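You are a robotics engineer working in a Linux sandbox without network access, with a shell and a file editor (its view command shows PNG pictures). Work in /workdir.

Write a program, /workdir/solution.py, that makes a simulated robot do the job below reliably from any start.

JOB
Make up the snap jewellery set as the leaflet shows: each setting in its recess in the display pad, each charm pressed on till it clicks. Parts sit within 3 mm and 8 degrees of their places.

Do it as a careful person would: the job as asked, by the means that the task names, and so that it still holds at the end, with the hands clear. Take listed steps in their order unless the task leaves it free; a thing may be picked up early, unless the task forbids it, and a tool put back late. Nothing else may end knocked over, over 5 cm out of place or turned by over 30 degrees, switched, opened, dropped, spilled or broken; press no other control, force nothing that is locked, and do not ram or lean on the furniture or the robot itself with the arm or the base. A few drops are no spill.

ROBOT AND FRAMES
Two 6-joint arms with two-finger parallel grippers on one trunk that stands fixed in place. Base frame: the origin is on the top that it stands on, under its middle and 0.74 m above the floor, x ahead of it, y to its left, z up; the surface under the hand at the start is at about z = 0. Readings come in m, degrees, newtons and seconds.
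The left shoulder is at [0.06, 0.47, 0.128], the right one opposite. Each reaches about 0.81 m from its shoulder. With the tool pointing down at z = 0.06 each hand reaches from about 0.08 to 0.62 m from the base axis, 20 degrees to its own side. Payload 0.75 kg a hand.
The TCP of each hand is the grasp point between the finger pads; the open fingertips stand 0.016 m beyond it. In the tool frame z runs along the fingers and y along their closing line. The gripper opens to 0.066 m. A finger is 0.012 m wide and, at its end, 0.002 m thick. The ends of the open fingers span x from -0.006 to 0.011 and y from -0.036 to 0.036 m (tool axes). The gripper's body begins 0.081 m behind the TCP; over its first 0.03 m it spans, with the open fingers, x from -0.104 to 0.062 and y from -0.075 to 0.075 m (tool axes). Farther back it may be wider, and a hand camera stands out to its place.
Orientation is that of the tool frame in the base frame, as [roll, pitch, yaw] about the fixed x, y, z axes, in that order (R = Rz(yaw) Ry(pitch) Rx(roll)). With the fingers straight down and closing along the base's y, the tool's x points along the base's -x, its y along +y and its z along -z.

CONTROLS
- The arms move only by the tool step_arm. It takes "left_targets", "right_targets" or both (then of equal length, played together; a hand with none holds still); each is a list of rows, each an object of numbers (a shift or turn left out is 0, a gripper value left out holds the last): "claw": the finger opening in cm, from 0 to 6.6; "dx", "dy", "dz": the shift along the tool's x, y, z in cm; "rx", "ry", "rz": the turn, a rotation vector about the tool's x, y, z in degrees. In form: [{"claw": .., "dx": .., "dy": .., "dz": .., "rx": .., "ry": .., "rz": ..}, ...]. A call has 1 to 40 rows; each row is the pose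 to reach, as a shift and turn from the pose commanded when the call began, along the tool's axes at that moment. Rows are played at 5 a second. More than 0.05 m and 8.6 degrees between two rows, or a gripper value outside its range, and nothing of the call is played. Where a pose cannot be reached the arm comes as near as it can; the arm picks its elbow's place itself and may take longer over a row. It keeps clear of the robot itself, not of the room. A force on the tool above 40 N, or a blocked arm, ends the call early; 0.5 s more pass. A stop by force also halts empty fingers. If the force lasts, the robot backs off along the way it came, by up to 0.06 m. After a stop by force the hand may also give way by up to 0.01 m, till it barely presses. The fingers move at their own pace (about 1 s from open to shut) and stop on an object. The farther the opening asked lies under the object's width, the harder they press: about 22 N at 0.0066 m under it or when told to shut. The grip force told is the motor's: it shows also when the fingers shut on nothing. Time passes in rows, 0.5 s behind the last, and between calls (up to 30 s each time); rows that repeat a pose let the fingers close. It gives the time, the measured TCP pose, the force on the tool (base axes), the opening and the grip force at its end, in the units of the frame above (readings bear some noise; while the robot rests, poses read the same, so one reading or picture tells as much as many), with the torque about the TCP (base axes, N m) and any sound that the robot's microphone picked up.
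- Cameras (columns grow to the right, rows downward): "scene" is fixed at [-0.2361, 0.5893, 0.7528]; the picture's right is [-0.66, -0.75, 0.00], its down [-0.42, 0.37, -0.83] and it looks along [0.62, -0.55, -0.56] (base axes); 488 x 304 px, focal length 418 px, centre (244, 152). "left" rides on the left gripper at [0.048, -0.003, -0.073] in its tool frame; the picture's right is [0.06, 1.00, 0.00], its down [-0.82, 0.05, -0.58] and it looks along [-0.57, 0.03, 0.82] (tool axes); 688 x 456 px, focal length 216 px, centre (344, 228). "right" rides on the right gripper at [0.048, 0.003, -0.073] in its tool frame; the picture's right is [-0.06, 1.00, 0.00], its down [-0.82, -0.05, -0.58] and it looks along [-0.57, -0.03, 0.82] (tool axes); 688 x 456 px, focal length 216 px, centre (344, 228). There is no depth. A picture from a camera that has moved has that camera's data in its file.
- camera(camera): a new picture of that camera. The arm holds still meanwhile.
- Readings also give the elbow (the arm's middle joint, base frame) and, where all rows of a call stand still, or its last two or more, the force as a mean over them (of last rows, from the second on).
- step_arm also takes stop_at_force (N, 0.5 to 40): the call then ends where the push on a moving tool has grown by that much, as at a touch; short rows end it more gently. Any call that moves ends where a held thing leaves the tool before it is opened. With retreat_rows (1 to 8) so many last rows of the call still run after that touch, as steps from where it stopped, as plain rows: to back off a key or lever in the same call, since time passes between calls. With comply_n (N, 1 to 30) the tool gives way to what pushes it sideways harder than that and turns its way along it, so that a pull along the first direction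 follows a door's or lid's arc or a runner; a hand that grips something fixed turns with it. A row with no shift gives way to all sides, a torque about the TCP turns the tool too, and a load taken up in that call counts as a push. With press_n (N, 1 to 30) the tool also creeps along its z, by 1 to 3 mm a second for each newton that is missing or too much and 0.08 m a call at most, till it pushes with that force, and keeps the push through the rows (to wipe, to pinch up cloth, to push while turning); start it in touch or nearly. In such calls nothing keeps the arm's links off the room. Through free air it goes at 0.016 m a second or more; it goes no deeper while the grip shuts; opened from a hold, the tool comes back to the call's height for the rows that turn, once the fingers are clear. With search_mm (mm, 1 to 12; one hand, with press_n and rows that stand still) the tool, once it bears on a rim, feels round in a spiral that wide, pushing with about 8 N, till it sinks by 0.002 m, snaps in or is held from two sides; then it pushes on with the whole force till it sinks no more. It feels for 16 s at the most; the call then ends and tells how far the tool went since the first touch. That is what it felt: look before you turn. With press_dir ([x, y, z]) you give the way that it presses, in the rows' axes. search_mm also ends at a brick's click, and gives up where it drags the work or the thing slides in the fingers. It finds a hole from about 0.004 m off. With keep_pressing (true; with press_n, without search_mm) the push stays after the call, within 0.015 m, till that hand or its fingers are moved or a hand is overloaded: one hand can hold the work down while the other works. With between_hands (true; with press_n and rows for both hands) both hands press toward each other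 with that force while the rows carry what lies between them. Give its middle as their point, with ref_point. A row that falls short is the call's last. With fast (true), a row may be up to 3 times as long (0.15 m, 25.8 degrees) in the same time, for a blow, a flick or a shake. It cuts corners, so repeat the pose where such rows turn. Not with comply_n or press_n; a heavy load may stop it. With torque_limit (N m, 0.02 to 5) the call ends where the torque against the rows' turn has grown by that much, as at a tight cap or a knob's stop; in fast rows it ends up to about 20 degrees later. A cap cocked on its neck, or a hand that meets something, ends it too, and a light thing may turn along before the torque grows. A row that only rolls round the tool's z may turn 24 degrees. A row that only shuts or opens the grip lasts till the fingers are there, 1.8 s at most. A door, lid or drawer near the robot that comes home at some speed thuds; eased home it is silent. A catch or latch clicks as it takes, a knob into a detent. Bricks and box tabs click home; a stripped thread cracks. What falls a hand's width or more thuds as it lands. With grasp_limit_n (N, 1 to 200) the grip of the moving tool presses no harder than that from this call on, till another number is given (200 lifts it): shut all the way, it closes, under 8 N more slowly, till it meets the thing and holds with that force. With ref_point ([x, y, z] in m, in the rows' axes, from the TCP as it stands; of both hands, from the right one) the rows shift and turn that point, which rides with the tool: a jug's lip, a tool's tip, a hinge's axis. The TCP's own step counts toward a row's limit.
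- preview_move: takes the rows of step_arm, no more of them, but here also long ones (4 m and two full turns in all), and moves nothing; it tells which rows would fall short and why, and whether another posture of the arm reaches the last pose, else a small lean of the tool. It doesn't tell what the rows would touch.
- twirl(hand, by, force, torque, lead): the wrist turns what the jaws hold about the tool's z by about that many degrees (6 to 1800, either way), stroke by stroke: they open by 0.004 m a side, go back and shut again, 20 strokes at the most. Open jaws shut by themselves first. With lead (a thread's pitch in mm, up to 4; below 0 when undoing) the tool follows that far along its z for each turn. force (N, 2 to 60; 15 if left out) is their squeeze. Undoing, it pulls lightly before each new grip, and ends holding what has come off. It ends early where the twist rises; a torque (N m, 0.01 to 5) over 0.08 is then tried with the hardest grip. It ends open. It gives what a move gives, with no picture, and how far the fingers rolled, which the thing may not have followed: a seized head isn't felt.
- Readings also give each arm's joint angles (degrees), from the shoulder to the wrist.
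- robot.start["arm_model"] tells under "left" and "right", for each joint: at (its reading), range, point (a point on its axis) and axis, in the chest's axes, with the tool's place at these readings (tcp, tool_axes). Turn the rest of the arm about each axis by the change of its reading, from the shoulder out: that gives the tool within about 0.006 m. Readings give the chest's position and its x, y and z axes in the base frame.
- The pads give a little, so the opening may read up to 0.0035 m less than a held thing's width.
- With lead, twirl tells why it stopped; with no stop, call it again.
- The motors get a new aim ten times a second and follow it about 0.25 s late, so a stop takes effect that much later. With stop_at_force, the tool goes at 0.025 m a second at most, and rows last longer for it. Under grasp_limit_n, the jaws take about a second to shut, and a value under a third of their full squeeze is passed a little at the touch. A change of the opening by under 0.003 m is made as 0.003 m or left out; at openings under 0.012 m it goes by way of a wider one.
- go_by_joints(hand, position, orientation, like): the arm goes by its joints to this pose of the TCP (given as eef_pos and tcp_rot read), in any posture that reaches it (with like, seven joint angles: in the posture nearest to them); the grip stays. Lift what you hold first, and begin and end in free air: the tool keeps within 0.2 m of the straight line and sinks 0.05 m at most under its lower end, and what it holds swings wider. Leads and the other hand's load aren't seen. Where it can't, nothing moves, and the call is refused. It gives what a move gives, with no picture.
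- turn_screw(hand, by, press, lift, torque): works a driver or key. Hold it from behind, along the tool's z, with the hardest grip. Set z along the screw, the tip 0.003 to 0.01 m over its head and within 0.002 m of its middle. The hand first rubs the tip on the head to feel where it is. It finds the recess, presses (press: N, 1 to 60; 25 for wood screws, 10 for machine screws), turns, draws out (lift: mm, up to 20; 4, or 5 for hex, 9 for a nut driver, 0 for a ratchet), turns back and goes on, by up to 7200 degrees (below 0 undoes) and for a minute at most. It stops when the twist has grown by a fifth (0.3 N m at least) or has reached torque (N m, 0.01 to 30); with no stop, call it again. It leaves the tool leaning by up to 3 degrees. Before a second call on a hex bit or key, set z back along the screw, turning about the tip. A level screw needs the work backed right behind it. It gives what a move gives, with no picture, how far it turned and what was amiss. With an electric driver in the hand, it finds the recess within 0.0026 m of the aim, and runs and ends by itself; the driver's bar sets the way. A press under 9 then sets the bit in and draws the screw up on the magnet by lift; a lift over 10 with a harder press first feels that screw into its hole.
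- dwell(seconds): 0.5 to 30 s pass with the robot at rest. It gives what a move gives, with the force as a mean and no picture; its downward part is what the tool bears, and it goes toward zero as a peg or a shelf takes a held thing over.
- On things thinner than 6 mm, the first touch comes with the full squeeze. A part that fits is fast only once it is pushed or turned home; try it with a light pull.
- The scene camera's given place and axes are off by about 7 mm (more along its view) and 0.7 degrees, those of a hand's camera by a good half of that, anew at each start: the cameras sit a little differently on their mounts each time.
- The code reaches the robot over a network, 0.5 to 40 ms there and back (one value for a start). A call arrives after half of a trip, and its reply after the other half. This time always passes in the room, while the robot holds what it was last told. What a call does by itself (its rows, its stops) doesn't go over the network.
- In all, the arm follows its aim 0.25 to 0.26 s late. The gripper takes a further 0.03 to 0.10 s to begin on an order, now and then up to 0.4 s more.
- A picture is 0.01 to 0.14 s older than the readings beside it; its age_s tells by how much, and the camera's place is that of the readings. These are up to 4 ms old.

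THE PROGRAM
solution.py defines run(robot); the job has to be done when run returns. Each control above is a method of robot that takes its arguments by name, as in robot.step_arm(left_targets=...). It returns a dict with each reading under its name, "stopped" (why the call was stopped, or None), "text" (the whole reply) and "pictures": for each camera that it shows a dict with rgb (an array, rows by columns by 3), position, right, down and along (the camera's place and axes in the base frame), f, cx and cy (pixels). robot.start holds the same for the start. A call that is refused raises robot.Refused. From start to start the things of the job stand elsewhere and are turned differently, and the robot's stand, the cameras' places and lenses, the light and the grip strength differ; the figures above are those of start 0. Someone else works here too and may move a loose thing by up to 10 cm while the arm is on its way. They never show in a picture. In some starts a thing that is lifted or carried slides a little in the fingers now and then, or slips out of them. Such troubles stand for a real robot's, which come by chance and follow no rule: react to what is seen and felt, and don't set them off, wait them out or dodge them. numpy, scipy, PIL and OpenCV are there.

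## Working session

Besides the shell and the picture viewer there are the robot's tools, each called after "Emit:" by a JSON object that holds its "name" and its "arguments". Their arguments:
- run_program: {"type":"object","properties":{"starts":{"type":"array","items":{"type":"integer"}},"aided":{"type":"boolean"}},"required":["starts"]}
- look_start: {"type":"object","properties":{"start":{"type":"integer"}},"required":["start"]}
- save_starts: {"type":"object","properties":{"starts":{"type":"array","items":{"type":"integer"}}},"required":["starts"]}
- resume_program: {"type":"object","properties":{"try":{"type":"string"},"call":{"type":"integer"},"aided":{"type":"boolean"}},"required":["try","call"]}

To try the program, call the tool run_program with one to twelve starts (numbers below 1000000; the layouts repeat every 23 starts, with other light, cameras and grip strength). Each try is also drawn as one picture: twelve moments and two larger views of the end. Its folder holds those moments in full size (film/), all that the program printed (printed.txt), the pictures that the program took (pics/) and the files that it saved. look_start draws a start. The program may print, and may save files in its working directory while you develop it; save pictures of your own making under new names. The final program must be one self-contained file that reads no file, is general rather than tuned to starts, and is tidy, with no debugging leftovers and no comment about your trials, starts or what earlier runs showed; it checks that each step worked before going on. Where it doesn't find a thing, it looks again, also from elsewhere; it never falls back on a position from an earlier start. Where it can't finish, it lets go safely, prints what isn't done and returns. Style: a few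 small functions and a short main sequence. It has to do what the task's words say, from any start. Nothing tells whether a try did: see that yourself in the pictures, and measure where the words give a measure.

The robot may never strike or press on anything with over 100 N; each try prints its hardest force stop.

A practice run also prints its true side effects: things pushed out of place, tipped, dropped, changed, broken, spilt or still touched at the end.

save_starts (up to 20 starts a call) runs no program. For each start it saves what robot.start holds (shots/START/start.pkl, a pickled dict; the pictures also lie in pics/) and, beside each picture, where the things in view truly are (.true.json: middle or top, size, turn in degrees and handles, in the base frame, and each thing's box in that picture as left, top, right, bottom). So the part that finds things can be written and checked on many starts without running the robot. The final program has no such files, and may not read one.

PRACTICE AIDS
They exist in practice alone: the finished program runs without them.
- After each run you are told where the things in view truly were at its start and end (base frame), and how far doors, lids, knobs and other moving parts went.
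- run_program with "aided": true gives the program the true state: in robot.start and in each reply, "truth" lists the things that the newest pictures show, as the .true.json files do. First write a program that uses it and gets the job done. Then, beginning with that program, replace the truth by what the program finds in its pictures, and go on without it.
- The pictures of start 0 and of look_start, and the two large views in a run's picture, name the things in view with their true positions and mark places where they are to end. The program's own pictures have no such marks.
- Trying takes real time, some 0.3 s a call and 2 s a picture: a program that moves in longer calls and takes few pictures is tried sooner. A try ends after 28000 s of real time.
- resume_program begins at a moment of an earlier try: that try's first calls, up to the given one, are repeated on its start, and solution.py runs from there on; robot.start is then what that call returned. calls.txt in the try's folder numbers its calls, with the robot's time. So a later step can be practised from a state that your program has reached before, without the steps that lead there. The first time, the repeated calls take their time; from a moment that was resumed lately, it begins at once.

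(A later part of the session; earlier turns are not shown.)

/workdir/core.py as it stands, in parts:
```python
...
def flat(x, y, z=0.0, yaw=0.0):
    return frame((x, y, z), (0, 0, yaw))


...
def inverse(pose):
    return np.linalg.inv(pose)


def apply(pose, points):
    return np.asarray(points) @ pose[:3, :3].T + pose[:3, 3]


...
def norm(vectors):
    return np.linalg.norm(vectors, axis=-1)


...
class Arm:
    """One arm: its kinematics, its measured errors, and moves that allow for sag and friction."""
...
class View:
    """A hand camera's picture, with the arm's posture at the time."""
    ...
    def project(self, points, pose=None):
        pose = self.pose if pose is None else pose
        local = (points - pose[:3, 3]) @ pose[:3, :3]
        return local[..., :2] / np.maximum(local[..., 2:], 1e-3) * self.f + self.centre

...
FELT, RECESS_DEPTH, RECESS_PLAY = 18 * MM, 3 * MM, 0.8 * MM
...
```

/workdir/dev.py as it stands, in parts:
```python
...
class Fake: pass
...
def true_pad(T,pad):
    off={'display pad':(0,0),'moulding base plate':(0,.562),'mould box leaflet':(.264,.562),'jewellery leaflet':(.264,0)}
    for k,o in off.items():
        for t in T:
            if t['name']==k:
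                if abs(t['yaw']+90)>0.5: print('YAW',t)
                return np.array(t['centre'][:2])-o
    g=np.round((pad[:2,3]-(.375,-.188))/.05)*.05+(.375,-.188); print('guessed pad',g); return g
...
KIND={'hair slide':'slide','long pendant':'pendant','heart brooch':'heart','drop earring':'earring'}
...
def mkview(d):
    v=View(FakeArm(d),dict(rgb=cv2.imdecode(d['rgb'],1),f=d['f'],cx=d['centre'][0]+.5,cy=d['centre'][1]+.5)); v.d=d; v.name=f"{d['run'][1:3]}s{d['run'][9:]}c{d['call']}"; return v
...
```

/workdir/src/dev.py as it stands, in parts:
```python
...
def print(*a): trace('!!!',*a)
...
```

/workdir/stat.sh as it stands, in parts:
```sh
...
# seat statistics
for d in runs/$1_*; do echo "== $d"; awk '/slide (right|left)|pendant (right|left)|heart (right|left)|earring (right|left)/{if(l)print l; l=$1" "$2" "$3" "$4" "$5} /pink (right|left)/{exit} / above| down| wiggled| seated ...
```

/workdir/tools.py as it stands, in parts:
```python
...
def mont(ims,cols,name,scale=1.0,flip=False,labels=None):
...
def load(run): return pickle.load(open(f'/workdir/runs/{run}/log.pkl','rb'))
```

```bash
cd /workdir && cat src/j_job.py src/dev.py exp_drop.py; cat d.sh look.py dev.py tools.py t72.py; ls; ls runs 2>/dev/null | tail -30
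```

```text
# ---------------------------------------------------------------- the assembly

ATTEMPTS = 7
# Where to look for the pad, one after the other: x, y and the camera's roll.
PAD_SEARCH = [(0.33, -0.2, 45), (0.3, -0.2, -30), (0.3, -0.4, 0), (0.25, 0.0, 0)]
# Where to look at a held part and its place from, in the tool's axes from straight above.
ASIDE = [(0, 0, 0), (-0.025, 0, 0), (-0.035, 0.01, -0.02), (-0.01, -0.02, -0.03)]


def track_pad(view, bench):
    """Bring the pad's place, and that of what is mounted on it, up to date; False if unseen."""
    pose, count, share = refine([view.without(bench.mounted())], bench.pad_edges(), bench.pad,
                                (3 * MM, 3 * MM, 1e-5, 1e-5, 1e-5, 0.02), (6, 3, 2))
    trace("   pad", count, round(share, 2), ((pose - bench.pad)[:2, 3] / MM).round(1))
    if share < 0.4 or count < 30:
        return False
    bench.move_pad(pose)
    return True


def take_aim(arm, bench, pose, setting=None):
    """Over where the held part is to go, see exactly where it, the pad and its setting are."""
    for aside in ASIDE[1:] if setting else ASIDE:
        travel(arm, bench, arm.solve(raised(pose @ inverse(arm.load.held), 0.04) @ frame(aside)))
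        view = arm.look()
        if check_hold(view, arm.load) and track_pad(view.without([arm.load]), bench):
            view = view.without([arm.load] + bench.mounted(charms_only=True))
            if setting is None or setting.sight(view, IN_RECESS):
                return
    raise Mishap("it and its place do not both show")


def check_seat(arm, bench, setting, place, sunk):
    """See that a setting lies in its recess; more strictly so if it was not felt to sink."""
    for distance, lean in ((0.08, 0), (0.12, 20)):
        travel(arm, bench, viewpoint(arm, bench, setting.middle(), distance, lean=lean), claw=OPEN)
        view = arm.look()
        if track_pad(view.without([setting]), bench) and setting.sight(view, ON_RECESS):
            break
    else:
        raise Mishap("it does not show in its recess")
    off = setting.rim() - apply(bench.pad @ place, setting.shape.points)
    trace("   seated", round(norm(off[:, :2]).max() / MM, 1), (off.mean(0) / MM).round(1), round(off[:, 2].max() / MM, 1))
    high = np.ptp(off[:, 2]) > 2.2 * MM if sunk else off[:, 2].max() > 1.2 * MM
    if high or norm(off[:, :2]).max() > 2.2 * MM:
        setting.pose = level(setting.pose, FELT)
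        raise Mishap("it rests on the rim of its recess")
    setting.pose = bench.pad @ place


def seat_setting(arm, bench, recess):
    """Lay the held setting into its recess, feeling round till it sinks."""
    setting, place = arm.load, raised(recess.place, -RECESS_DEPTH)
    take_aim(arm, bench, bench.pad @ place)
    goal = bench.pad @ place @ inverse(setting.held)
    span = norm(apply(setting.held, setting.shape.points)[:, :2]).max()
    arm.line_up(raised(goal, RECESS_DEPTH), 6 * MM, 0.4 * MM, span)
    trace("   above", ((arm.landing_miss(raised(goal, RECESS_DEPTH))) / MM).round(1), "roll", round(arm.q[5] / DEG))
    arm.lower(goal[:3, 3], push=1.5 * MM)
    trace("   down", ((arm.tcp() - goal)[:3, 3] / MM).round(1), arm.push)
    for radius in (2.5, 4, 5.5):
        arm.wiggle(radius * MM)
        trace("   wiggled", ((arm.tcp() - goal)[:3, 3] / MM).round(1), arm.push)
        sunk = arm.tcp()[2, 3] < goal[2, 3] + 1.1 * MM
        if sunk:
            break
        if arm.push < 4:
            arm.press(2 * MM)
    let_go(arm, bench, bench.pad @ place)
    check_seat(arm, bench, setting, place, sunk)


def roomiest(arm, bench, setting, seat, held, width):
    """The turn about a stud that leaves the fingers the most room, with the least wrist roll."""
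    boxes, options = bench.boxes(but=[setting]), []
    for turn in np.arange(0, 2 * np.pi, 15 * DEG):
        pose = seat @ flat(0, 0, 0, turn) @ inverse(held)
        room = min(room_at(arm, pose, width, boxes), 7 * MM)
        if room > 0:
            options.append((0.7 * abs(arm.solve(pose)[5]) - room / MM, turn))
    if not options:
        raise Mishap("the stud is out of reach")
    return flat(0, 0, 0, min(options)[1])


def press_home(arm, most):
    """Push down in steps till the charm snaps or the push has reached `most` newtons."""
    for _ in range(most // 4):
        if arm.snapped or arm.push > most - 2:
            break
        arm.press(4 * MM)
        trace("     =", (arm.tcp()[2, 3] / MM).round(1), arm.push, arm.snapped)


def press_with_tips(arm, charm):
    """Press on the charm's top with the shut fingers."""
    trace("   tips")
    arm.grip(0)
    goal = tool_pose(apply(charm.pose, (0, 0, CHARM_TOP)), yaw_of(arm.tcp()) + np.pi) @ frame(-PADS)
    arm.line_up(goal, 10 * MM, 0.7 * MM)
    arm.lower(goal[:3, 3], push=2 * MM)
    press_home(arm, 32)
    back_off(arm, 0.03)


def mount_charm(arm, bench, setting, x, y):
    """Set the held charm on a stud and press it on till it snaps."""
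    charm, stud = arm.load, flat(x * MM, y * MM, PLATE)
    stud = stud @ roomiest(arm, bench, setting, setting.pose @ stud, charm.held, charm.width + 8 * MM)
    take_aim(arm, bench, setting.pose @ stud, setting)
    goal = setting.pose @ stud @ inverse(charm.held)
    arm.snapped = False
    arm.line_up(raised(goal, STUD), 6 * MM, 0.45 * MM)
    trace("   above", ((arm.landing_miss(raised(goal, STUD))) / MM).round(1), "roll", round(arm.q[5] / DEG))
    arm.lower(goal[:3, 3], push=2 * MM)
    trace("   down", ((arm.tcp() - goal)[:3, 3] / MM).round(1), arm.push)
    if arm.tcp()[2, 3] > goal[2, 3] + 2.5 * MM:
        arm.wiggle(2.5 * MM)
    press_home(arm, 22)
    trace("   end", ((arm.tcp() - goal)[:3, 3] / MM).round(1), arm.push, arm.snapped)
    let_go(arm, bench, setting.pose @ stud, 0.03)
    if not arm.snapped and charm.sight(arm.look()):
        press_with_tips(arm, charm)
    if not arm.snapped:
        raise Mishap("it did not snap on")


def empty_hands(arms, bench):
    """Put down what is still held and draw the hands back."""
    for arm in arms:
        if arm.load:
            bench.trouble_spot, arm.load.pose = arm.tcp()[:3, 3], arm.tcp() @ arm.load.held
            if arm.width > arm.load.width - 4 * MM:
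                back_off(arm, 0.03)
                put_down(arm, bench, staging_place(arm, arms[0], bench))
            arm.load = None
        if arm.tcp()[2, 3] < 0.06:
            arm.grip(arm.width + 8 * MM)
            back_off(arm)


def recover(arms, bench):
    """After a mishap, free the hands and see where the pad and the parts near by now lie."""
    right, left = arms
    empty_hands(arms, bench)
    park(left, bench)
    for view in look_from(right, bench, [viewpoint(right, bench, bench.pad[:3, 3], 0.2)]):
        bench.sight_leaflet(view)
        pose = sight_pad(view, bench)
        if pose is not None and norm(apply(pose - bench.pad, FELT_EDGE[0])[:, :2]).max() > 4 * MM:
            trace("!!! pad moved", (pose - bench.pad)[:3, 3].round(3))
            bench.move_pad(level(pose, FELT))
    look_round(right, bench, bench.trouble_spot)


def carry_out(arms, bench, step):
    """Fetch a step's part and fit it, looking for it again and starting over if that goes wrong."""
    right, recess = arms[0], LEAFLET[step.recess]
    for attempt in range(ATTEMPTS):
        try:
            if attempt:
                recover(arms, bench)
            search(arms, bench, step.kind, -12 * attempt - 20, anew=attempt in (3, 5))
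            part = fetch(arms, bench, step.kind, None if step.stud else bench.pad @ recess.place)
            if step.stud:
                mount_charm(right, bench, bench.done[STEPS[step.recess]], *step.stud)
            else:
                seat_setting(right, bench, recess)
            bench.loose.remove(part)
            bench.done[step] = part
            return
        except (Mishap, right.robot.Refused) as trouble:
            print(f"{describe(step)}: {trouble}")
    raise Mishap(f"{ATTEMPTS} attempts were in vain")


def describe(step):
    setting = LEAFLET[step.recess].kind
    return f"{step.kind} charm on the {setting}" if step.stud else f"{setting} into its recess"


def find_bench(arms):
    """Look for the pad and measure the right arm against it; returns the bench, or None."""
    right, left = arms
    for x, y, roll in PAD_SEARCH:
        guess = Bench(flat(x, y, FELT), arms)
        park(left, guess)
        for view in look_from(right, guess, [viewpoint(right, guess, guess.pad[:3, 3], 0.26, roll)]):
            pose = sight_pad(view, guess)
            if pose is not None:
                # The camera is not yet true enough to tell a slight turn from none.
                yaw = yaw_of(pose) if abs(yaw_of(pose)) > 7 * DEG else 0
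                pad = flat(pose[0, 3], pose[1, 3], FELT, yaw)
                fit_errors(right, [(view, view.edges(guess.pad_edges(), pose, 2), pad)])
                bench = Bench(pad, arms)
                bench.sight_leaflet(view)
                if calibrate(right, bench):
                    trace_calibration(right, pad)
                    bench.furniture[len(FURNITURE):] = robot_boxes(arms)
                    return bench
    return None


def inspect(arm, bench):
    """Look the set over; charms that show in their place from no side are not done after all."""
    unseen = [step for step in bench.done if step.stud]
    for roll, side, lean in ((0, 0, 0), (0, 25, 15), (0, -25, 15), (70, 0, 30), (-70, 0, -15)):
        q = viewpoint(arm, bench, bench.pad[:3, 3], 0.13, roll, side, lean)
        for view in look_from(arm, bench, [q] if unseen else []):
            unseen = [step for step in unseen
                      if locate_charm(view, step.kind, bench.done[step].pose, 4 * MM) is None]
            trace("   unseen", len(unseen))
    for step in unseen:
        del bench.done[step]


def withdraw(arms, bench):
    """Leave both hands empty and clear of the work, whatever has gone before."""
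    for _ in range(3):
        try:
            empty_hands(arms, bench)
            for arm in arms:
                park(arm, bench)
            return
        except (Mishap, arms[0].robot.Refused) as trouble:
            print(f"Withdrawing: {trouble}")


def run(robot):
    arms = Arm(robot, "right"), Arm(robot, "left")
    bench = find_bench(arms)
    if bench is None:
        print("Nothing is done: the display pad was not found.")
        return
    try:
        survey(arms[0], bench)
        for step in STEPS:
            carry_out(arms, bench, step)
        inspect(arms[0], bench)
    except (Mishap, robot.Refused) as trouble:
        print(f"Giving up: {trouble}")
    withdraw(arms, bench)
    print("Not done: " + "; ".join(map(describe, bench.to_do())) if bench.to_do() else "All done.")


# ---- dev wrapper
import pickle, traceback, time
class Logged:
    def __init__(s, robot):
        s.r=robot; s.start=robot.start; s.Refused=robot.Refused; s.log=[('start',None,robot.start)]
    def __getattr__(s,name):
        f=getattr(s.r,name)
        def g(**k):
            r=f(**k); s.log.append((name,k,r)); return r
        return g
    def note(s,tag,data): s.log.append(('note',tag,data))
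_look=Arm.look
def _logged_look(self):
    import sys
    v=_look(self); f=sys._getframe(1); tag=f.f_code.co_name
    if tag=='look_from': tag=f.f_back.f_code.co_name
    self.robot.note(tag,(v.q,v.width,self.errors.copy())); return v
Arm.look=_logged_look
_run=run
_print=print; printed=[]; CUR=[]
def trace(*a):
    l=' '.join(map(str,a)); printed.append((sum(x[0]!="note" for x in CUR[0].log)-1 if CUR else 0,l))
    if not CUR: _print(l)
def print(*a): trace('!!!',*a)
def trace_route(n,m,room,ends):
    if n==8: trace('   route',m,round(room/MM),round(ends/MM))
def trace_calibration(arm,pad): arm.robot.note('calib',(arm.errors,pad))
def run(robot):
    R=Logged(robot); t=time.time(); CUR.append(R)
    try: _run(R)
    except Exception: print(traceback.format_exc()[-600:])
    open('detail.txt','w').write(''.join(f'[{n}] {l}\n' for n,l in printed))
    for n,l in printed:
        if l.startswith('!!!'): _print(n,l[4:].replace('the move was stopped: stopped in ','').replace('; the commanded pose is now the measured one',''))
    _print('real',round(time.time()-t),'cpu',round(time.process_time()),'calls',len(R.log))
    pickle.dump(R.log,open('log.pkl','wb'))
Arm.landing_miss=lambda s,p:(s.tcp(s.landing(p[:3,3])*(0,1,0,0,0,0)+s.q*(1,0,1,1,1,1))-p)[:3,3]


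_travel=travel; DROPS=[0,0,0]
def travel(arm,bench,goal,claw=None):
    t=arm.load
    if t is not None and t.kind not in FALLEN and goal is not None and arm.side=='right' and norm(arm.tcp(goal)[:2,3]-arm.tcp()[:2,3])>0.1:
        DROPS[0]+=1; k=1+(t.kind in DYES)
        if DROPS[0]%2==1 and DROPS[k]<(4 if k==1 else 5):
            DROPS[k]+=1; share=np.random.default_rng(DROPS[0]+int(arm.q[0]*100)%50).uniform(0.2,0.9)
            _travel(arm,bench,arm.q+(goal-arm.q)*share*0.6+np.array([0,-0.05,0,0,0,0]))
            aims=list(np.linspace(arm.aim,arm.aim+(goal-arm.q)*0.3*share,5)[1:]); rows=arm.rows(aims)
            for r in rows['right_targets']: r['claw']=min(t.width*100+0.6,6.6)
            arm.read(arm.robot.step_arm(**rows)); arm.aim=aims[-1]; arm.grip(0)
            arm.lose_aim('DROPPED')
    _travel(arm,bench,goal,claw)
_describe=describe
def describe(step): return f'{step.kind[:4]}{step.recess}'
#!/bin/bash
# d.sh RUN START FROM TO [grep -v pattern]
awk -v a=$3 -v b=$4 '{n=substr($1,2)+0} n>=a&&n<=b' runs/$1_start$2/detail.txt | grep -v "${5:-zzz}" | sed 's/  */ /g;s/\[ /[/g' | awk '{if($1==p){$1="";printf ";%s",$0}else{p=$1;printf " %s",$0}}'; echo; echo
# look.py RUN:call,call ... [crop]  -> v/a.png
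from dev import *
import sys
ims=[];lab=[]
for a in sys.argv[1:]:
    run,calls=a.split(':'); L=[l for l in load(run) if l[0]!='note']
    for c in calls.split(','):
        i=int(c)
        while L[i][0]!='camera': i-=1
        p=L[i][2]['pictures'][L[i][1]['camera']]['rgb']; ims.append(np.asarray(p)[20:330,164:524]); lab.append(f"{run[9:]}:{i} {L[i][1]['camera']}")
    del L
mont(ims,4,'a',0.9,labels=lab)
from tools import *
from core import *
import core,time
class Fake: pass
_vi=View.__init__
def _vi2(s,arm,p): s.rgb=np.float32(p['rgb']); _vi(s,arm,p)
View.__init__=_vi2
def replay(run,side='right'):
    """calibrated views of a logged survey run"""
    L=load(run); r=Fake(); r.start=L[0][2]; A=Arm(r,side)
    A.errors,pad=[l[2] for l in L if l[1]=='calib'][0]
    V=[];truth={}
    for i,(n,k,x) in enumerate(L):
        if n!='note':
            for t in x.get('truth',[]): truth[(t['name'],tuple(t['centre']))]=t
        if n=='camera':
            A.q,A.width=L[i+1][2]; v=View(A,x['pictures'][side]); v.tag=L[i+1][1]; V.append(v)
    W=pad@inverse(flat(*true_pad(truth.values(),pad),FELT,0))
    return A,pad,V,list(truth.values()),W
def mosaic(V,grid):
    s=0;ws=1e-9
    for v in V:
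        d=grid-v.pose[:3,3]; w=v.sees(grid)*(-d[...,2]/norm(d))**6/norm(d)**2
        s=s+w[...,None]*sample(v.rgb,v.project(grid)); ws=ws+w
    return (s/ws[...,None]).astype(np.uint8)

def true_pad(T,pad):
    off={'display pad':(0,0),'moulding base plate':(0,.562),'mould box leaflet':(.264,.562),'jewellery leaflet':(.264,0)}
    for k,o in off.items():
        for t in T:
            if t['name']==k:
                if abs(t['yaw']+90)>0.5: print('YAW',t)
                return np.array(t['centre'][:2])-o
    g=np.round((pad[:2,3]-(.375,-.188))/.05)*.05+(.375,-.188); print('guessed pad',g); return g
def part_pose(t,W):
    off,back={'hair':(0,45),'long':(90,30),'heart':(-90,13.5),'drop':(90,6.5)}.get(t['name'].split()[0],(0,0))
    return W@flat(*t['centre'][:2],t['centre'][2]-0.006 if t['centre'][2]>0.0065 else 0,(t['yaw']+off)*DEG)@flat(-back*MM,0)
KIND={'hair slide':'slide','long pendant':'pendant','heart brooch':'heart','drop earring':'earring'}
def patch(v,P,lo,hi,step,z,im=None):
    return sample(v.rgb if im is None else im,v.project(apply(P,table_grid(lo,hi,step,z))))
def replay005(run):
    import json
    L=load(run); r=Fake(); r.start=L[0][2]; A=Arm(r,'right'); V=[]; model=pad_model(LEAFLET); S=[]; pad=flat(.375,-.188,FELT)
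    for i,l in enumerate(L[1:]):
        A.read(l[2]); p=l[3]['pictures']['right']; A.q=A.unchain(camera_pose(p)@inverse(A.mount),A.q); v=View(A,p); v.tag='x'; V.append(v)
        if i==0 or 7<=i<28:
            P,n,sh=find_pad(v,model,pad) if i==0 else refine([v],model,pad,[0.03]*3+[0.1]*3,(14,9,6,4,2))
            if sh>.7: S.append((v,v.edges(model,P,2))); fit_errors(A,S,pad)
    for v in V: v.place()
    return A,pad,V[7:],json.load(open(f'shots/{run[9:]}/pics/000_scene.true.json'))['things'],np.eye(4)
def views(run):
    """all views of a logged run (3-tuple notes), with the truth shown in each"""
    L=load(run); r=Fake(); r.start=L[0][2]; V=[]; call=0
    for i,(n,k,x) in enumerate(L):
        if n not in('note','start'): call+=1
        if n=='camera':
            A=Arm(r,k['camera']); A.q,A.width,A.errors=L[i+1][2]; v=View(A,x['pictures'][k['camera']]); v.tag=L[i+1][1]; v.truth=x.get('truth',[]); v.call=call; V.append(v)
    pad=[l[2] for l in L if l[1]=='calib'][0][1]
    T=[t for v in V for t in v.truth]
    W=pad@inverse(flat(*true_pad(T,pad),FELT,0)) if T else None
    return V,pad,W
def overlay(v,P,kind,size=60,scale=5,gamma=0.7,found=True):
    c=v.project(apply(P,SETTINGS.get(kind,CHARM).points).mean(0)).round().astype(int)
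    im=cv2.getRectSubPix(v.rgb,(2*size+1,2*size+1),tuple(map(float,c)))
    im=cv2.resize((255*(im/255)**gamma).astype(np.uint8),None,fx=scale,fy=scale,interpolation=cv2.INTER_CUBIC)
    def dot(p,col):
        for q in p: cv2.circle(im,tuple(((q-c+size+0.5)*scale-0.5).round().astype(int)),1,col,-1)
    if kind in SETTINGS:
        m=setting_model(kind); pts=m(apply(inverse(P),v.pose[:3,3]))[0]; dot(v.project(apply(P,pts)),(255,0,0))
        if found: dot(v.edges(m,P,3)[1],(0,255,0))
    else:
        dot(v.project(apply(P,CHARM.points*0.5+(0,0,CHARM_TOP))),(255,0,0)); dot(v.project(apply(P,CHARM.points+(0,0,0.005))),(0,255,0))
    return im
class FakeArm:
    def __init__(s,d): s.d=d; s.q=d['q']; s.width=d['width']; s.side=d['side']; s.load=None
    def tcp(s,q=None): return s.d['tcp']
    def eye(s): return inverse(s.d['tcp'])@s.d['pose']
def mkview(d):
    v=View(FakeArm(d),dict(rgb=cv2.imdecode(d['rgb'],1),f=d['f'],cx=d['centre'][0]+.5,cy=d['centre'][1]+.5)); v.d=d; v.name=f"{d['run'][1:3]}s{d['run'][9:]}c{d['call']}"; return v
def cases(kinds=SETTINGS):
    """(view, kind, true pose, state)"""
    for d in pickle.load(open('data.pkl','rb')):
        v=None
        for t in d['truth']:
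            k=KIND.get(t['name'])
            if k in kinds:
                P=part_pose(t,d['W']); z=t['centre'][2]
                if z<0.0065: P[2,3]=0
                if 0.02<z<0.0225 : P[2,3]=0.015
                l=apply(inverse(d['tcp']),apply(P,SETTINGS[k].points.mean(0)))
                if abs(l[1])<0.015 and abs(l[0])<0.045 and l[2]<0.11:
                    v=v or mkview(d); yield v,k,P,t,('grip' if l[2]<0.03 and z<0.03 else 'air' if l[2]<0.04 else 'pad' if z>0.015 else 'bench')
def aims(run,side='right'):
    """per step_arm call: (index, q before, list of aims, q after, reply)"""
    LL=load(run); L=[l for l in LL if l[0]!='note']; r0=Fake(); r0.start=L[0][2]; A=Arm(r0,side); A.errors=[l[2] for l in LL if l[1]=='calib'][0][0]; aim=A.aim; out=[]
    for i,(n,k,r) in enumerate(L):
        if n=='go_by_joints' and k['hand']==side: aim=np.radians(k['like'])[JOINTS]; A.read(r)
        if n=='step_arm' and side+'_targets' in k:
            P=A.chain(aim)[0]; As=[]; a=aim
            for w in k[side+'_targets']:
                a=A.unchain(P@frame(np.array([w['dx'],w['dy'],w['dz']])/100,np.radians([w['rx'],w['ry'],w['rz']])),a); As.append(a)
            q0=A.q; A.read(r); out.append((i,q0,np.array([aim]+As),A.q,r)); aim=a
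    return A,out
def overlay(v,P,kind,size=60,scale=3,gamma=0.7):
    sh=SETTINGS.get(kind,CHARM); c=v.project(apply(P,sh.points).mean(0)).round().astype(int)
    im=cv2.getRectSubPix(v.rgb,(2*size+1,2*size+1),tuple(map(float,c)))
    im=cv2.resize((255*(im/255)**gamma).astype(np.uint8),None,fx=scale,fy=scale,interpolation=cv2.INTER_CUBIC)
    pts=contours(sh)[0] if kind in SETTINGS else np.vstack([CHARM.points*0.5+(0,0,CHARM_TOP),CHARM.points+(0,0,0.005)])
    for q in v.project(apply(P,pts)): cv2.circle(im,tuple(((q-c+size+0.5)*scale-0.5).round().astype(int)),1,(255,0,0),-1)
    return im
def piv(k,P): return P@frame(SETTINGS[k].points.mean(0)+(0,0,PLATE))
import pickle,cv2,numpy as np
np.set_printoptions(precision=4,suppress=True,linewidth=200)
def mont(ims,cols,name,scale=1.0,flip=False,labels=None):
    ims=[np.ascontiguousarray(i[::-1,::-1]) if flip else i.copy() for i in ims]
    ims=[cv2.cvtColor(i,cv2.COLOR_GRAY2RGB) if i.ndim==2 else i for i in ims]
    if scale!=1: ims=[cv2.resize(i,None,fx=scale,fy=scale,interpolation=cv2.INTER_AREA if scale<1 else cv2.INTER_CUBIC) for i in ims]
    h=max(i.shape[0] for i in ims); w=max(i.shape[1] for i in ims)
    ims=[cv2.copyMakeBorder(i,0,h-i.shape[0],0,w-i.shape[1],cv2.BORDER_CONSTANT) for i in ims]
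    if labels is not None:
        for i,l in zip(ims,labels): cv2.putText(i,str(l),(3,14),0,0.45,(255,0,0),1,cv2.LINE_AA)
    while len(ims)%cols: ims.append(np.zeros_like(ims[0]))
    m=np.vstack([np.hstack(ims[i:i+cols]) for i in range(0,len(ims),cols)])
    cv2.imwrite(f'/workdir/v/{name}.png',m[...,::-1])
def load(run): return pickle.load(open(f'/workdir/runs/{run}/log.pkl','rb'))
from dev import *
import sys
# per run: changes of the settings' true state over the calls
for run in sys.argv[1:]:
    L=[l for l in load(run) if l[0]!='note']; last={}; o=run[4:]+': '
    for c,l in enumerate(L):
        for t in l[2].get('truth',[]):
            if t['name'] in ('hair slide','long pendant','heart brooch'):
                st=(np.round(t['centre'],3).tolist(),t['tilt'],t['yaw']); k=t['name'][:4]
                if t['centre'][2]<0.035 and (k not in last or norm(np.subtract(st[0],last[k][0]))>0.012 or abs(st[1]-last[k][1])>10):
                    if k in last: o+=f"[{c}] {k} {st[0]} t{st[1]} y{st[2]:.0f}; "
                    last[k]=st
    print(o); del L
al.py
ba0.pkl
build.sh
cams.py
charms.pkl
core.py
core_old.py
d.sh
data.pkl
dev.py
e1.pkl
e1.py
e2.pkl
e2.py
e3.py
e4.pkl
e4.py
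e5.py
e6.py
e7.py
e8.py
ex_020_start12.pkl
ex_020_start13.pkl
ex_020_start14.pkl
ex_020_start15.pkl
ex_020_start2.pkl
ex_020_start3.pkl
ex_020_start4.pkl
exp_drop.py
exp_fall.py
exp_first.py
exp_flip.py
exp_guard.py
f1.py
f2.py
f3.py
fallen.pkl
fing.pkl
fing2.pkl
fitpad.py
fitshape.py
fric.py
lay.py
layouts.pkl
leaf0.pkl
leaf1.pkl
leaf3.pkl
leaf4.pkl
look.py
m1.py
m2.py
m3.py
mkdata.py
mont.py
pics
rows.pkl
runs
shots
solution.py
src
src_015
src_016
src_020
src_old
start0
stat.sh
state10.pkl
t1.py
t10.py
t11.py
t12.py
t13.py
t14.py
t15.py
t16.py
t17.py
t18.py
t19.py
t2.py
t20.py
t21.py
t22.py
t23.py
t24.py
t25.py
t26.py
t27.py
t28.py
t29.py
t3.py
t30.py
t31.py
t32.py
t33.py
t34.py
t35.py
t36.py
t37.py
t38.py
t39.py
t4.py
t40.py
t41.py
t42.py
t43.py
t44.py
t45.py
t46.py
t47.py
t5.py
t50.py
t51.py
t52.py
t53.py
t54.py
t55.py
t56.py
t57.py
t58.py
t6.py
t60.py
t61.py
t62.py
t63.py
t64.py
t65.py
t66.py
t66b.py
t67.py
t68.py
t69.py
t7.py
t70.py
t71.py
t72.py
t8.py
t9.py
tools.py
v
x_common.py
x_fine.py
x_phys.py
x_survey.py
x_tips.py
019_start5
020_start12
020_start13
020_start14
020_start15
020_start2
020_start3
020_start4
020_start7
021_start30
021_start53
021_start7
022_start16
022_start17
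022_start18
022_start19
022_start20
022_start21
022_start22
022_start26
022_start33
023_start21
024_start21
025_start12
025_start14
025_start17
025_start21
025_start3
025_start4
025_start9
```

```bash
cd /workdir && cat t67.py; timeout 500 python t72.py 025_start21 025_start3 025_start12 025_start14 025_start9; for s in 21 3 12 14 9; do echo == $s; grep -n "found \(slide\|pendant\|heart\|earring\)\|!!!" runs/025_start$s/detail.txt | sed 's/^[0-9]*://;s/  */ /g' | cut -c1-70 | head -32 | tr '\n' ';'; echo; done
```

```text
from dev import *
import sys
run=sys.argv[1]; L=load(run); r=Fake(); r.start=L[0][2]; call=0; out=[]
pad=[l[2] for l in L if l[1]=='calib'][0][1]
T=[t for l in L if l[0]=='camera' for t in l[2].get('truth',[])]
W=pad@inverse(flat(*true_pad(T,pad),FELT,0)); last=0
for i,(n,k,x) in enumerate(L):
    if n not in('note','start'): call+=1
    if n=='camera' and L[i+1][1] in ('examine','look_round'):
        A=Arm(r,k['camera']); A.q,A.width,A.errors=L[i+1][2]; p=x['pictures'][k['camera']]; v=View(A,p)
        out.append(dict(run=run,call=call,tag=L[i+1][1],q=v.q,width=v.width,side=k['camera'],tcp=v.tcp,pose=v.pose,f=v.f,centre=v.centre,rgb=cv2.imencode('.png',np.asarray(p['rgb']))[1],truth=x.get('truth',[]),W=W,pad=pad))
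pickle.dump(out,open(f'ex_{run}.pkl','wb')); print(run,len(out),sum(d['tag']=='examine' for d in out))
start21: [82] hair [0.217, 0.025, 0.021] t2 y-87; [83] hair [0.216, 0.028, 0.006] t0 y-87; [90] hair [0.179, 0.071, 0.006] t0 y-87; [117] hair [0.267, 0.015, 0.01] t19 y-163; [138] hair [0.267, 0.015, 0.006] t0 y-162; [215] hair [0.428, -0.226, 0.031] t1 y-90; [234] long [0.24, 0.032, 0.023] t2 y-36; [235] long [0.238, 0.035, 0.006] t0 y-36; [250] long [0.252, 0.03, 0.006] t161 y126; 
start3: [61] hair [0.331, -0.103, 0.025] t0 y-144; [86] hair [0.254, -0.049, 0.021] t2 y-145; [87] hair [0.252, -0.052, 0.006] t0 y-145; [101] hair [0.429, -0.227, 0.03] t1 y-90; [138] long [0.278, -0.01, 0.023] t1 y-55; [139] long [0.276, -0.007, 0.006] t0 y-55; [157] long [0.32, -0.029, 0.006] t180 y80; 
start12: [64] hair [0.382, 0.013, 0.006] t160 y1; [101] long [0.203, 0.011, 0.019] t1 y-160; [102] long [0.202, 0.013, 0.006] t0 y-160; [139] long [0.428, -0.211, 0.029] t1 y180; 
start14: [59] hair [0.452, 0.013, 0.006] t160 y-123; 
start9: [59] hair [0.483, -0.081, 0.006] t0 y-83; [86] hair [0.426, -0.224, 0.03] t1 y-90; [110] long [0.306, -0.024, 0.006] t161 y107; 
== 21
[49] found slide [0.494 0.095 0. ] 0.93;[49] found pendant [0.369 0.064 0. ] 0.88;[49] found heart [ 0.389 -0.006 0. ] 0.74;[49] found earring [0.314 0.061 0. ] 0.88;[49] found earring [ 0.284 -0.01 0. ] 0.87;[93] !!! slid0: the fingers did not close on it;[104] found slide [0.178 0.113 0. ] 0.86;[104] found earring [0.313 0.062 0. ] 0.91;[104] found earring [ 0.285 -0.01 0. ] 0.89;[119] !!! slid0: DROPPED;[128] found slide [0.312 0.023 0. ] 0.85;[128] found pendant [0.369 0.064 0. ] 0.91;[128] found heart [ 0.389 -0.005 0. ] 0.65;[128] found earring [0.314 0.061 0. ] 0.88;[136] !!! slid0: something is in the way of the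 fingers;[147] found slide [0.311 0.025 0. ] 0.89;[147] found pendant [0.366 0.062 0. ] 0.92;[147] found heart [ 0.388 -0.006 0. ] 0.62;[147] found earring [0.314 0.061 0. ] 0.91;[147] found earring [ 0.285 -0.014 0. ] 0.75;[175] found slide [0.31 0.024 0. ] 0.83;[175] found pendant [0.369 0.063 0. ] 0.9;[175] found heart [ 0.389 -0.007 0. ] 0.86;[175] found earring [0.313 0.06 0. ] 0.9;[175] found earring [ 0.158 -0.355 0. ] 0.64;[203] found slide [0.31 0.024 0. ] 0.84;[203] found pendant [0.369 0.063 0. ] 0.89;[203] found heart [ 0.389 -0.007 0. ] 0.81;[203] found earring [0.313 0.06 0. ] 0.89;[203] found earring [ 0.285 -0.015 0. ] 0.6;[252] !!! pend1: DROPPED;[261] found pendant [0.227 0.007 0. ] 0.83;
== 3
[49] found slide [ 0.262 -0.04 0. ] 0.88;[49] found pendant [0.369 0.057 0. ] 0.87;[49] found heart [ 0.372 -0.007 0. ] 0.81;[49] found earring [0.307 0.058 0. ] 0.85;[49] found earring [0.216 0.062 0. ] 0.84;[63] !!! slid0: DROPPED;[72] found slide [ 0.363 -0.086 0.018] 0.72;[72] found heart [ 0.372 -0.007 0. ] 0.81;[159] !!! pend1: DROPPED;[168] found pendant [ 0.418 -0.186 0.023] 0.71;[168] found heart [ 0.372 -0.007 0. ] 0.77;[176] !!! pend1: the fingers did not close on it;[187] found pendant [ 0.301 -0.062 0. ] 0.62;[189] !!! pend1: it is no longer there;[197] found pendant [ 0.418 -0.185 0.023] 0.66;[197] found heart [ 0.372 -0.007 0. ] 0.83;[197] found earring [0.306 0.058 0. ] 0.86;[197] found earring [0.216 0.061 0. ] 0.62;[199] !!! fallen on edge [0.433 0.073 0. ] 89 False;[202] !!! pend1: it is no longer there;[211] found heart [ 0.373 -0.008 0. ] 0.74;[211] found earring [0.307 0.058 0. ] 0.9;[217] !!! fallen on edge [0.4 0.076 0. ] 89 False;[219] !!! pend1: it is no longer there;[227] found heart [ 0.372 -0.008 0. ] 0.73;[227] found earring [0.306 0.058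 0. ] 0.89;[233] !!! fallen on edge [0.43 0.078 0. ] 89 False;[235] !!! pend1: it is no longer there;[246] found heart [ 0.373 -0.007 0. ] 0.73;[246] found earring [0.307 0.058 0. ] 0.9;[248] !!! fallen on edge [0.462 0.074 0. ] 87 False;[248] !!! pend1: there is no way to grip it;
== 12
[51] found slide [0.465 0.065 0. ] 0.93;[51] found pendant [0.344 0.074 0. ] 0.88;[51] found heart [ 0.385 -0.018 0. ] 0.84;[51] found earring [ 0.259 -0.025 0. ] 0.88;[51] found earring [0.255 0.069 0. ] 0.85;[66] !!! slid0: DROPPED;[75] found slide [0.395 0.066 0. ] 0.68;[75] found heart [ 0.384 -0.019 0. ] 0.79;[75] found earring [ 0.259 -0.025 0. ] 0.91;[75] found earring [0.255 0.069 0. ] 0.87;[117] !!! slid0: it does not show between the fingers;[128] found slide [0.199 0.048 0. ] 0.64;[128] found earring [ 0.258 -0.025 0. ] 0.91;[128] found earring [0.255 0.068 0. ] 0.88;[174] found pendant [ 0.434 -0.177 0.023] 0.74;[174] found heart [ 0.384 -0.018 0. ] 0.85;[174] found earring [0.255 0.068 0. ] 0.86;[174] found earring [ 0.258 -0.025 0. ] 0.85;[180] !!! pend1: the fingers did not close on it;[191] found pendant [ 0.431 -0.176 0.023] 0.74;[200] !!! pend1: the fingers did not close on it;[211] found pendant [ 0.434 -0.178 0.023] 0.73;[219] !!! pend1: the fingers did not close on it;[230] found pendant [ 0.431 -0.176 0.023] 0.75;[258] found pendant [ 0.435 -0.176 0.023] 0.7;[258] found heart [ 0.384 -0.018 0. ] 0.9;[258] found earring [ 0.259 -0.025 0. ] 0.87;[258] found earring [0.255 0.069 0. ] 0.84;[265] !!! pend1: the fingers did not close on it;[276] found pendant [ 0.434 -0.174 0.023] 0.77;[282] !!! pend1: the fingers did not close on it;[293] found pendant [ 0.434 -0.178 0.023] 0.75;
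== 14
[49] found slide [0.514 0.043 0. ] 0.93;[49] found pendant [0.393 0.042 0. ] 0.89;[49] found heart [0.322 0.002 0. ] 0.73;[49] found earring [0.509 0.101 0. ] 0.8;[49] found earring [ 0.111 -0.071 0. ] 0.76;[61] !!! slid0: DROPPED;[70] found pendant [0.392 0.042 0. ] 0.87;[70] found heart [0.321 0.002 0. ] 0.9;[70] found earring [0.505 0.096 0. ] 0.85;[98] found slide [ 0.473 -0.291 0.018] 0.61;[98] found pendant [0.392 0.044 0. ] 0.82;[98] found heart [0.321 0.002 0. ] 0.78;[98] found earring [0.508 0.101 0. ] 0.83;[98] found earring [ 0.111 -0.071 0. ] 0.76;[124] found pendant [0.392 0.044 0. ] 0.83;[124] found heart [0.321 0.002 0. ] 0.74;[124] found earring [0.509 0.102 0. ] 0.8;[124] found earring [ 0.11 -0.071 0. ] 0.76;[128] !!! slid0: it was not found;[164] found slide [ 0.474 -0.283 0.018] 0.62;[164] found pendant [0.392 0.042 0. ] 0.84;[164] found heart [0.32 0.002 0. ] 0.77;[164] found earring [0.509 0.101 0. ] 0.82;[164] found earring [ 0.109 -0.07 0. ] 0.78;[192] found pendant [0.393 0.044 0. ] 0.84;[192] found heart [0.32 0.002 0. ] 0.75;[192] found earring [0.509 0.102 0. ] 0.79;[192] found earring [ 0.11 -0.071 0. ] 0.73;[196] !!! slid0: it was not found;[232] found slide [ 0.472 -0.301 0.018] 0.61;[232] found pendant [0.392 0.042 0. ] 0.86;[232] found heart [0.32 0.002 0. ] 0.77;
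== 9
[49] found slide [0.485 0.058 0. ] 0.92;[49] found pendant [ 0.273 -0.035 0. ] 0.87;[49] found heart [ 0.2 -0.267 0. ] 0.83;[49] found earring [ 0.487 -0.197 0. ] 0.89;[49] found earring [0.119 0.046 0. ] 0.84;[61] !!! slid0: DROPPED;[70] found slide [ 0.471 -0.044 0. ] 0.94;[70] found earring [ 0.487 -0.197 0. ] 0.9;[112] !!! pend1: DROPPED;[121] found pendant [ 0.322 -0.026 0. ] 0.7;[125] !!! pend1: it is no longer there;[169] found heart [ 0.2 -0.267 0. ] 0.8;[169] found earring [ 0.487 -0.196 0. ] 0.88;[169] found earring [0.118 0.046 0. ] 0.8;[197] found heart [ 0.2 -0.267 0. ] 0.8;[197] found earring [ 0.487 -0.197 0. ] 0.88;[197] found earring [0.118 0.046 0. ] 0.8;[197] !!! pend1: it was not found;[205] found earring [0.119 0.046 0. ] 0.87;[233] found pendant [ 0.42 -0.216 0.023] 0.63;[233] found heart [ 0.2 -0.267 0. ] 0.86;[233] found earring [ 0.487 -0.197 0. ] 0.89;[233] found earring [0.118 0.046 0. ] 0.82;[239] !!! pend1: the fingers did not close on it;[250] found earring [ 0.487 -0.197 0. ] 0.88;[278] found pendant [ 0.421 -0.216 0.023] 0.64;[278] found heart [ 0.2 -0.266 0. ] 0.83;[278] found earring [ 0.487 -0.197 0. ] 0.91;[278] found earring [0.118 0.047 0. ] 0.83;[284] !!! pend1: the fingers did not close on it;[295] found pendant [ 0.42 -0.19 0.023] 0.63;[295] found earring [ 0.487 -0.197 0. ] 0.88;
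```

```bash
cd /workdir && for s in 21 3 12 14 9 4 17; do timeout 200 python t67.py 025_start$s; done; cat > t73.py <<'E'
from dev import *
ims=[];lab=[]
for s in (21,3,12,14,9):
    D=pickle.load(open(f'ex_025_start{s}.pkl','rb')); n=0
    for d in D:
        for t in d['truth']:
            if t['name'] in KIND and t['tilt']>100 and n<3:
                v=mkview(d); c=apply(d['W'],t['centre'])
                if norm(v.project(c)-v.centre)<110:
                    ims.append(cv2.getRectSubPix(v.rgb,(180,180),tuple(map(float,v.project(c)))).astype(np.uint8)); lab.append(f"{s}:{d['call']} t{t['tilt']}"); n+=1
                    if n==1: print(t)
mont(ims,5,'a',1.6,labels=lab)
E
python t73.py
```

```text
025_start21 31 4
025_start3 29 8
025_start12 24 0
025_start14 30 12
025_start9 26 5
guessed pad [ 0.275 -0.138]
025_start4 59 20
025_start17 35 2
{'name': 'long pendant', 'centre': [0.252, 0.03, 0.006], 'size': [0.029, 0.089, 0.012], 'yaw': 126.0, 'tilt': 161, 'foot_top_z': [-0.004, 0.017]}
{'name': 'long pendant', 'centre': [0.32, -0.029, 0.006], 'size': [0.029, 0.089, 0.012], 'yaw': 80.0, 'tilt': 180, 'foot_top_z': [0.0, 0.012]}
{'name': 'hair slide', 'centre': [0.382, 0.013, 0.006], 'size': [0.118, 0.028, 0.012], 'yaw': 1.0, 'tilt': 160, 'foot_top_z': [-0.004, 0.017]}
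{'name': 'hair slide', 'centre': [0.452, 0.013, 0.006], 'size': [0.118, 0.028, 0.012], 'yaw': -123.0, 'tilt': 160, 'foot_top_z': [-0.004, 0.017]}
{'name': 'long pendant', 'centre': [0.306, -0.024, 0.006], 'size': [0.029, 0.089, 0.012], 'yaw': 107.0, 'tilt': 161, 'foot_top_z': [-0.004, 0.017]}
```

View /workdir/v/a.png

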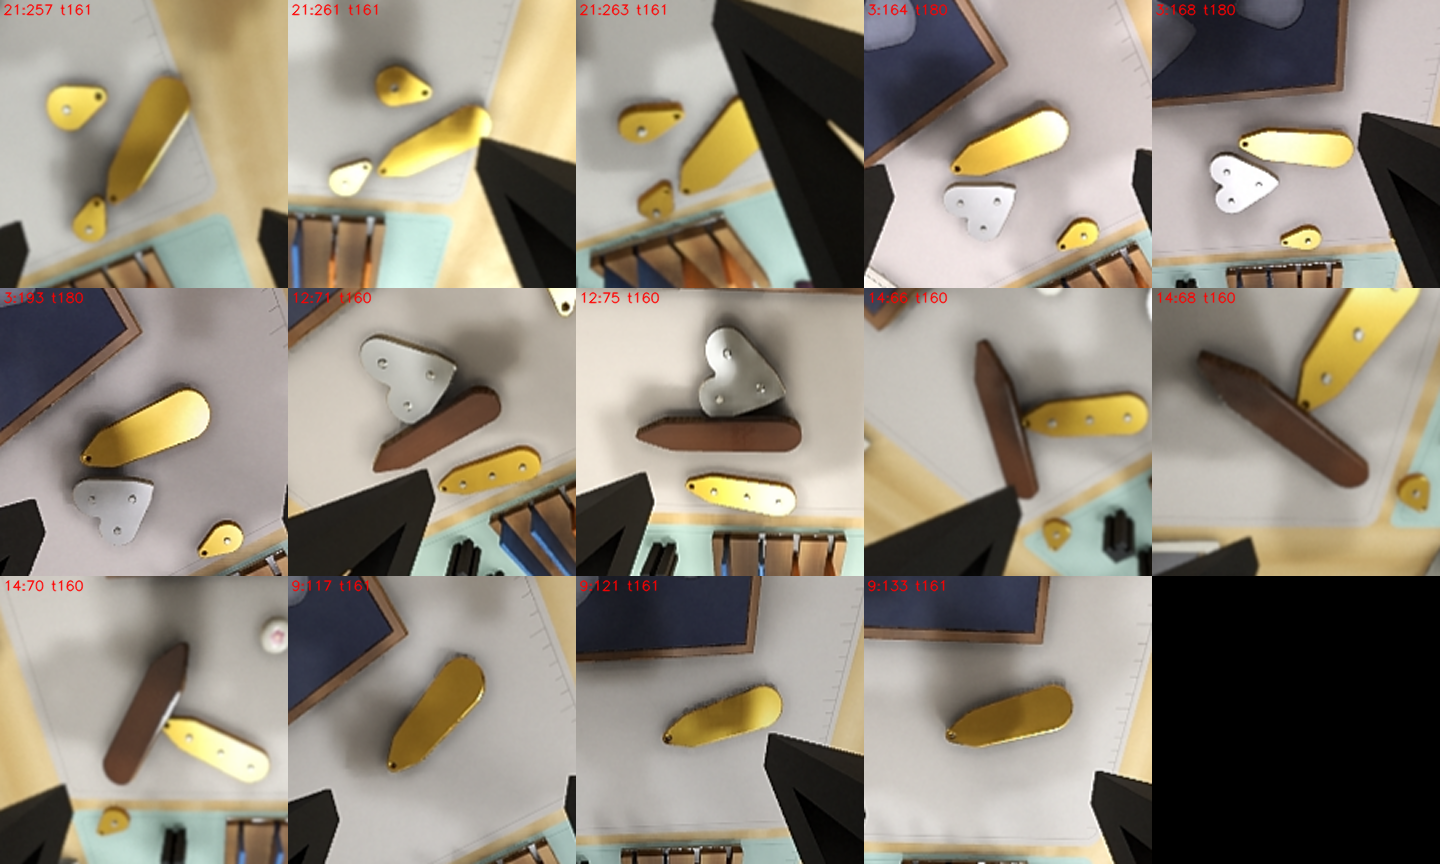

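```bash
cd /workdir && cp -r src src_025 && df -h /workdir | tail -1 && du -sh runs && ls runs | sed 's/_.*//' | uniq -c | tr '\n' ' ' && cat > t74.py <<'E'
from dev import *
import sys
# all views of a run, PNG packed, with tags -> all_RUN.pkl
for run in sys.argv[1:]:
    L=load(run); r=Fake(); r.start=L[0][2]; call=0; out=[]
    pad=[l[2] for l in L if l[1]=='calib'][0][1]
    T=[t for l in L if l[0]=='camera' for t in l[2].get('truth',[])]
    if not T: print(run,'no truth'); continue
    W=pad@inverse(flat(*true_pad(T,pad),FELT,0))
    for i,(n,k,x) in enumerate(L):
        if n not in('note','start'): call+=1
        if n=='camera' and L[i+1][1] not in ('calibrate','find_bench'):
            A=Arm(r,k['camera']); A.q,A.width,A.errors=L[i+1][2]; p=x['pictures'][k['camera']]; v=View(A,p)
            out.append(dict(run=run,call=call,tag=L[i+1][1],q=v.q,width=v.width,side=k['camera'],tcp=v.tcp,pose=v.pose,f=v.f,centre=v.centre,rgb=cv2.imencode('.png',np.asarray(p['rgb']))[1],truth=x.get('truth',[]),W=W,pad=pad))
    pickle.dump(out,open(f'all/{run}.pkl','wb')); print(run,len(out),end='; '); del L
E
mkdir -p all; rm ex_025*; timeout 570 python t74.py $(ls runs | grep '^02[25]')
```

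```text
/dev/vda        252G   13G   69G  16% /
11G	runs
      1 002       1 004       4 005       2 006       2 007       3 008       1 009       1 010       3 011       6 012       3 013       4 014       6 015      12 016       1 017       1 018       5 019       8 020       3 021       9 022       1 023       1 024       7 025 022_start16 74; 022_start17 103; 022_start18 74; 022_start19 74; 022_start20 112; 022_start21 222; 022_start22 71; guessed pad [ 0.375 -0.188]
022_start26 77; 022_start33 74; 025_start12 106; 025_start14 193; 025_start17 191; 025_start21 187; 025_start3 69; guessed pad [ 0.275 -0.138]
025_start4 214; 025_start9 130; 
```

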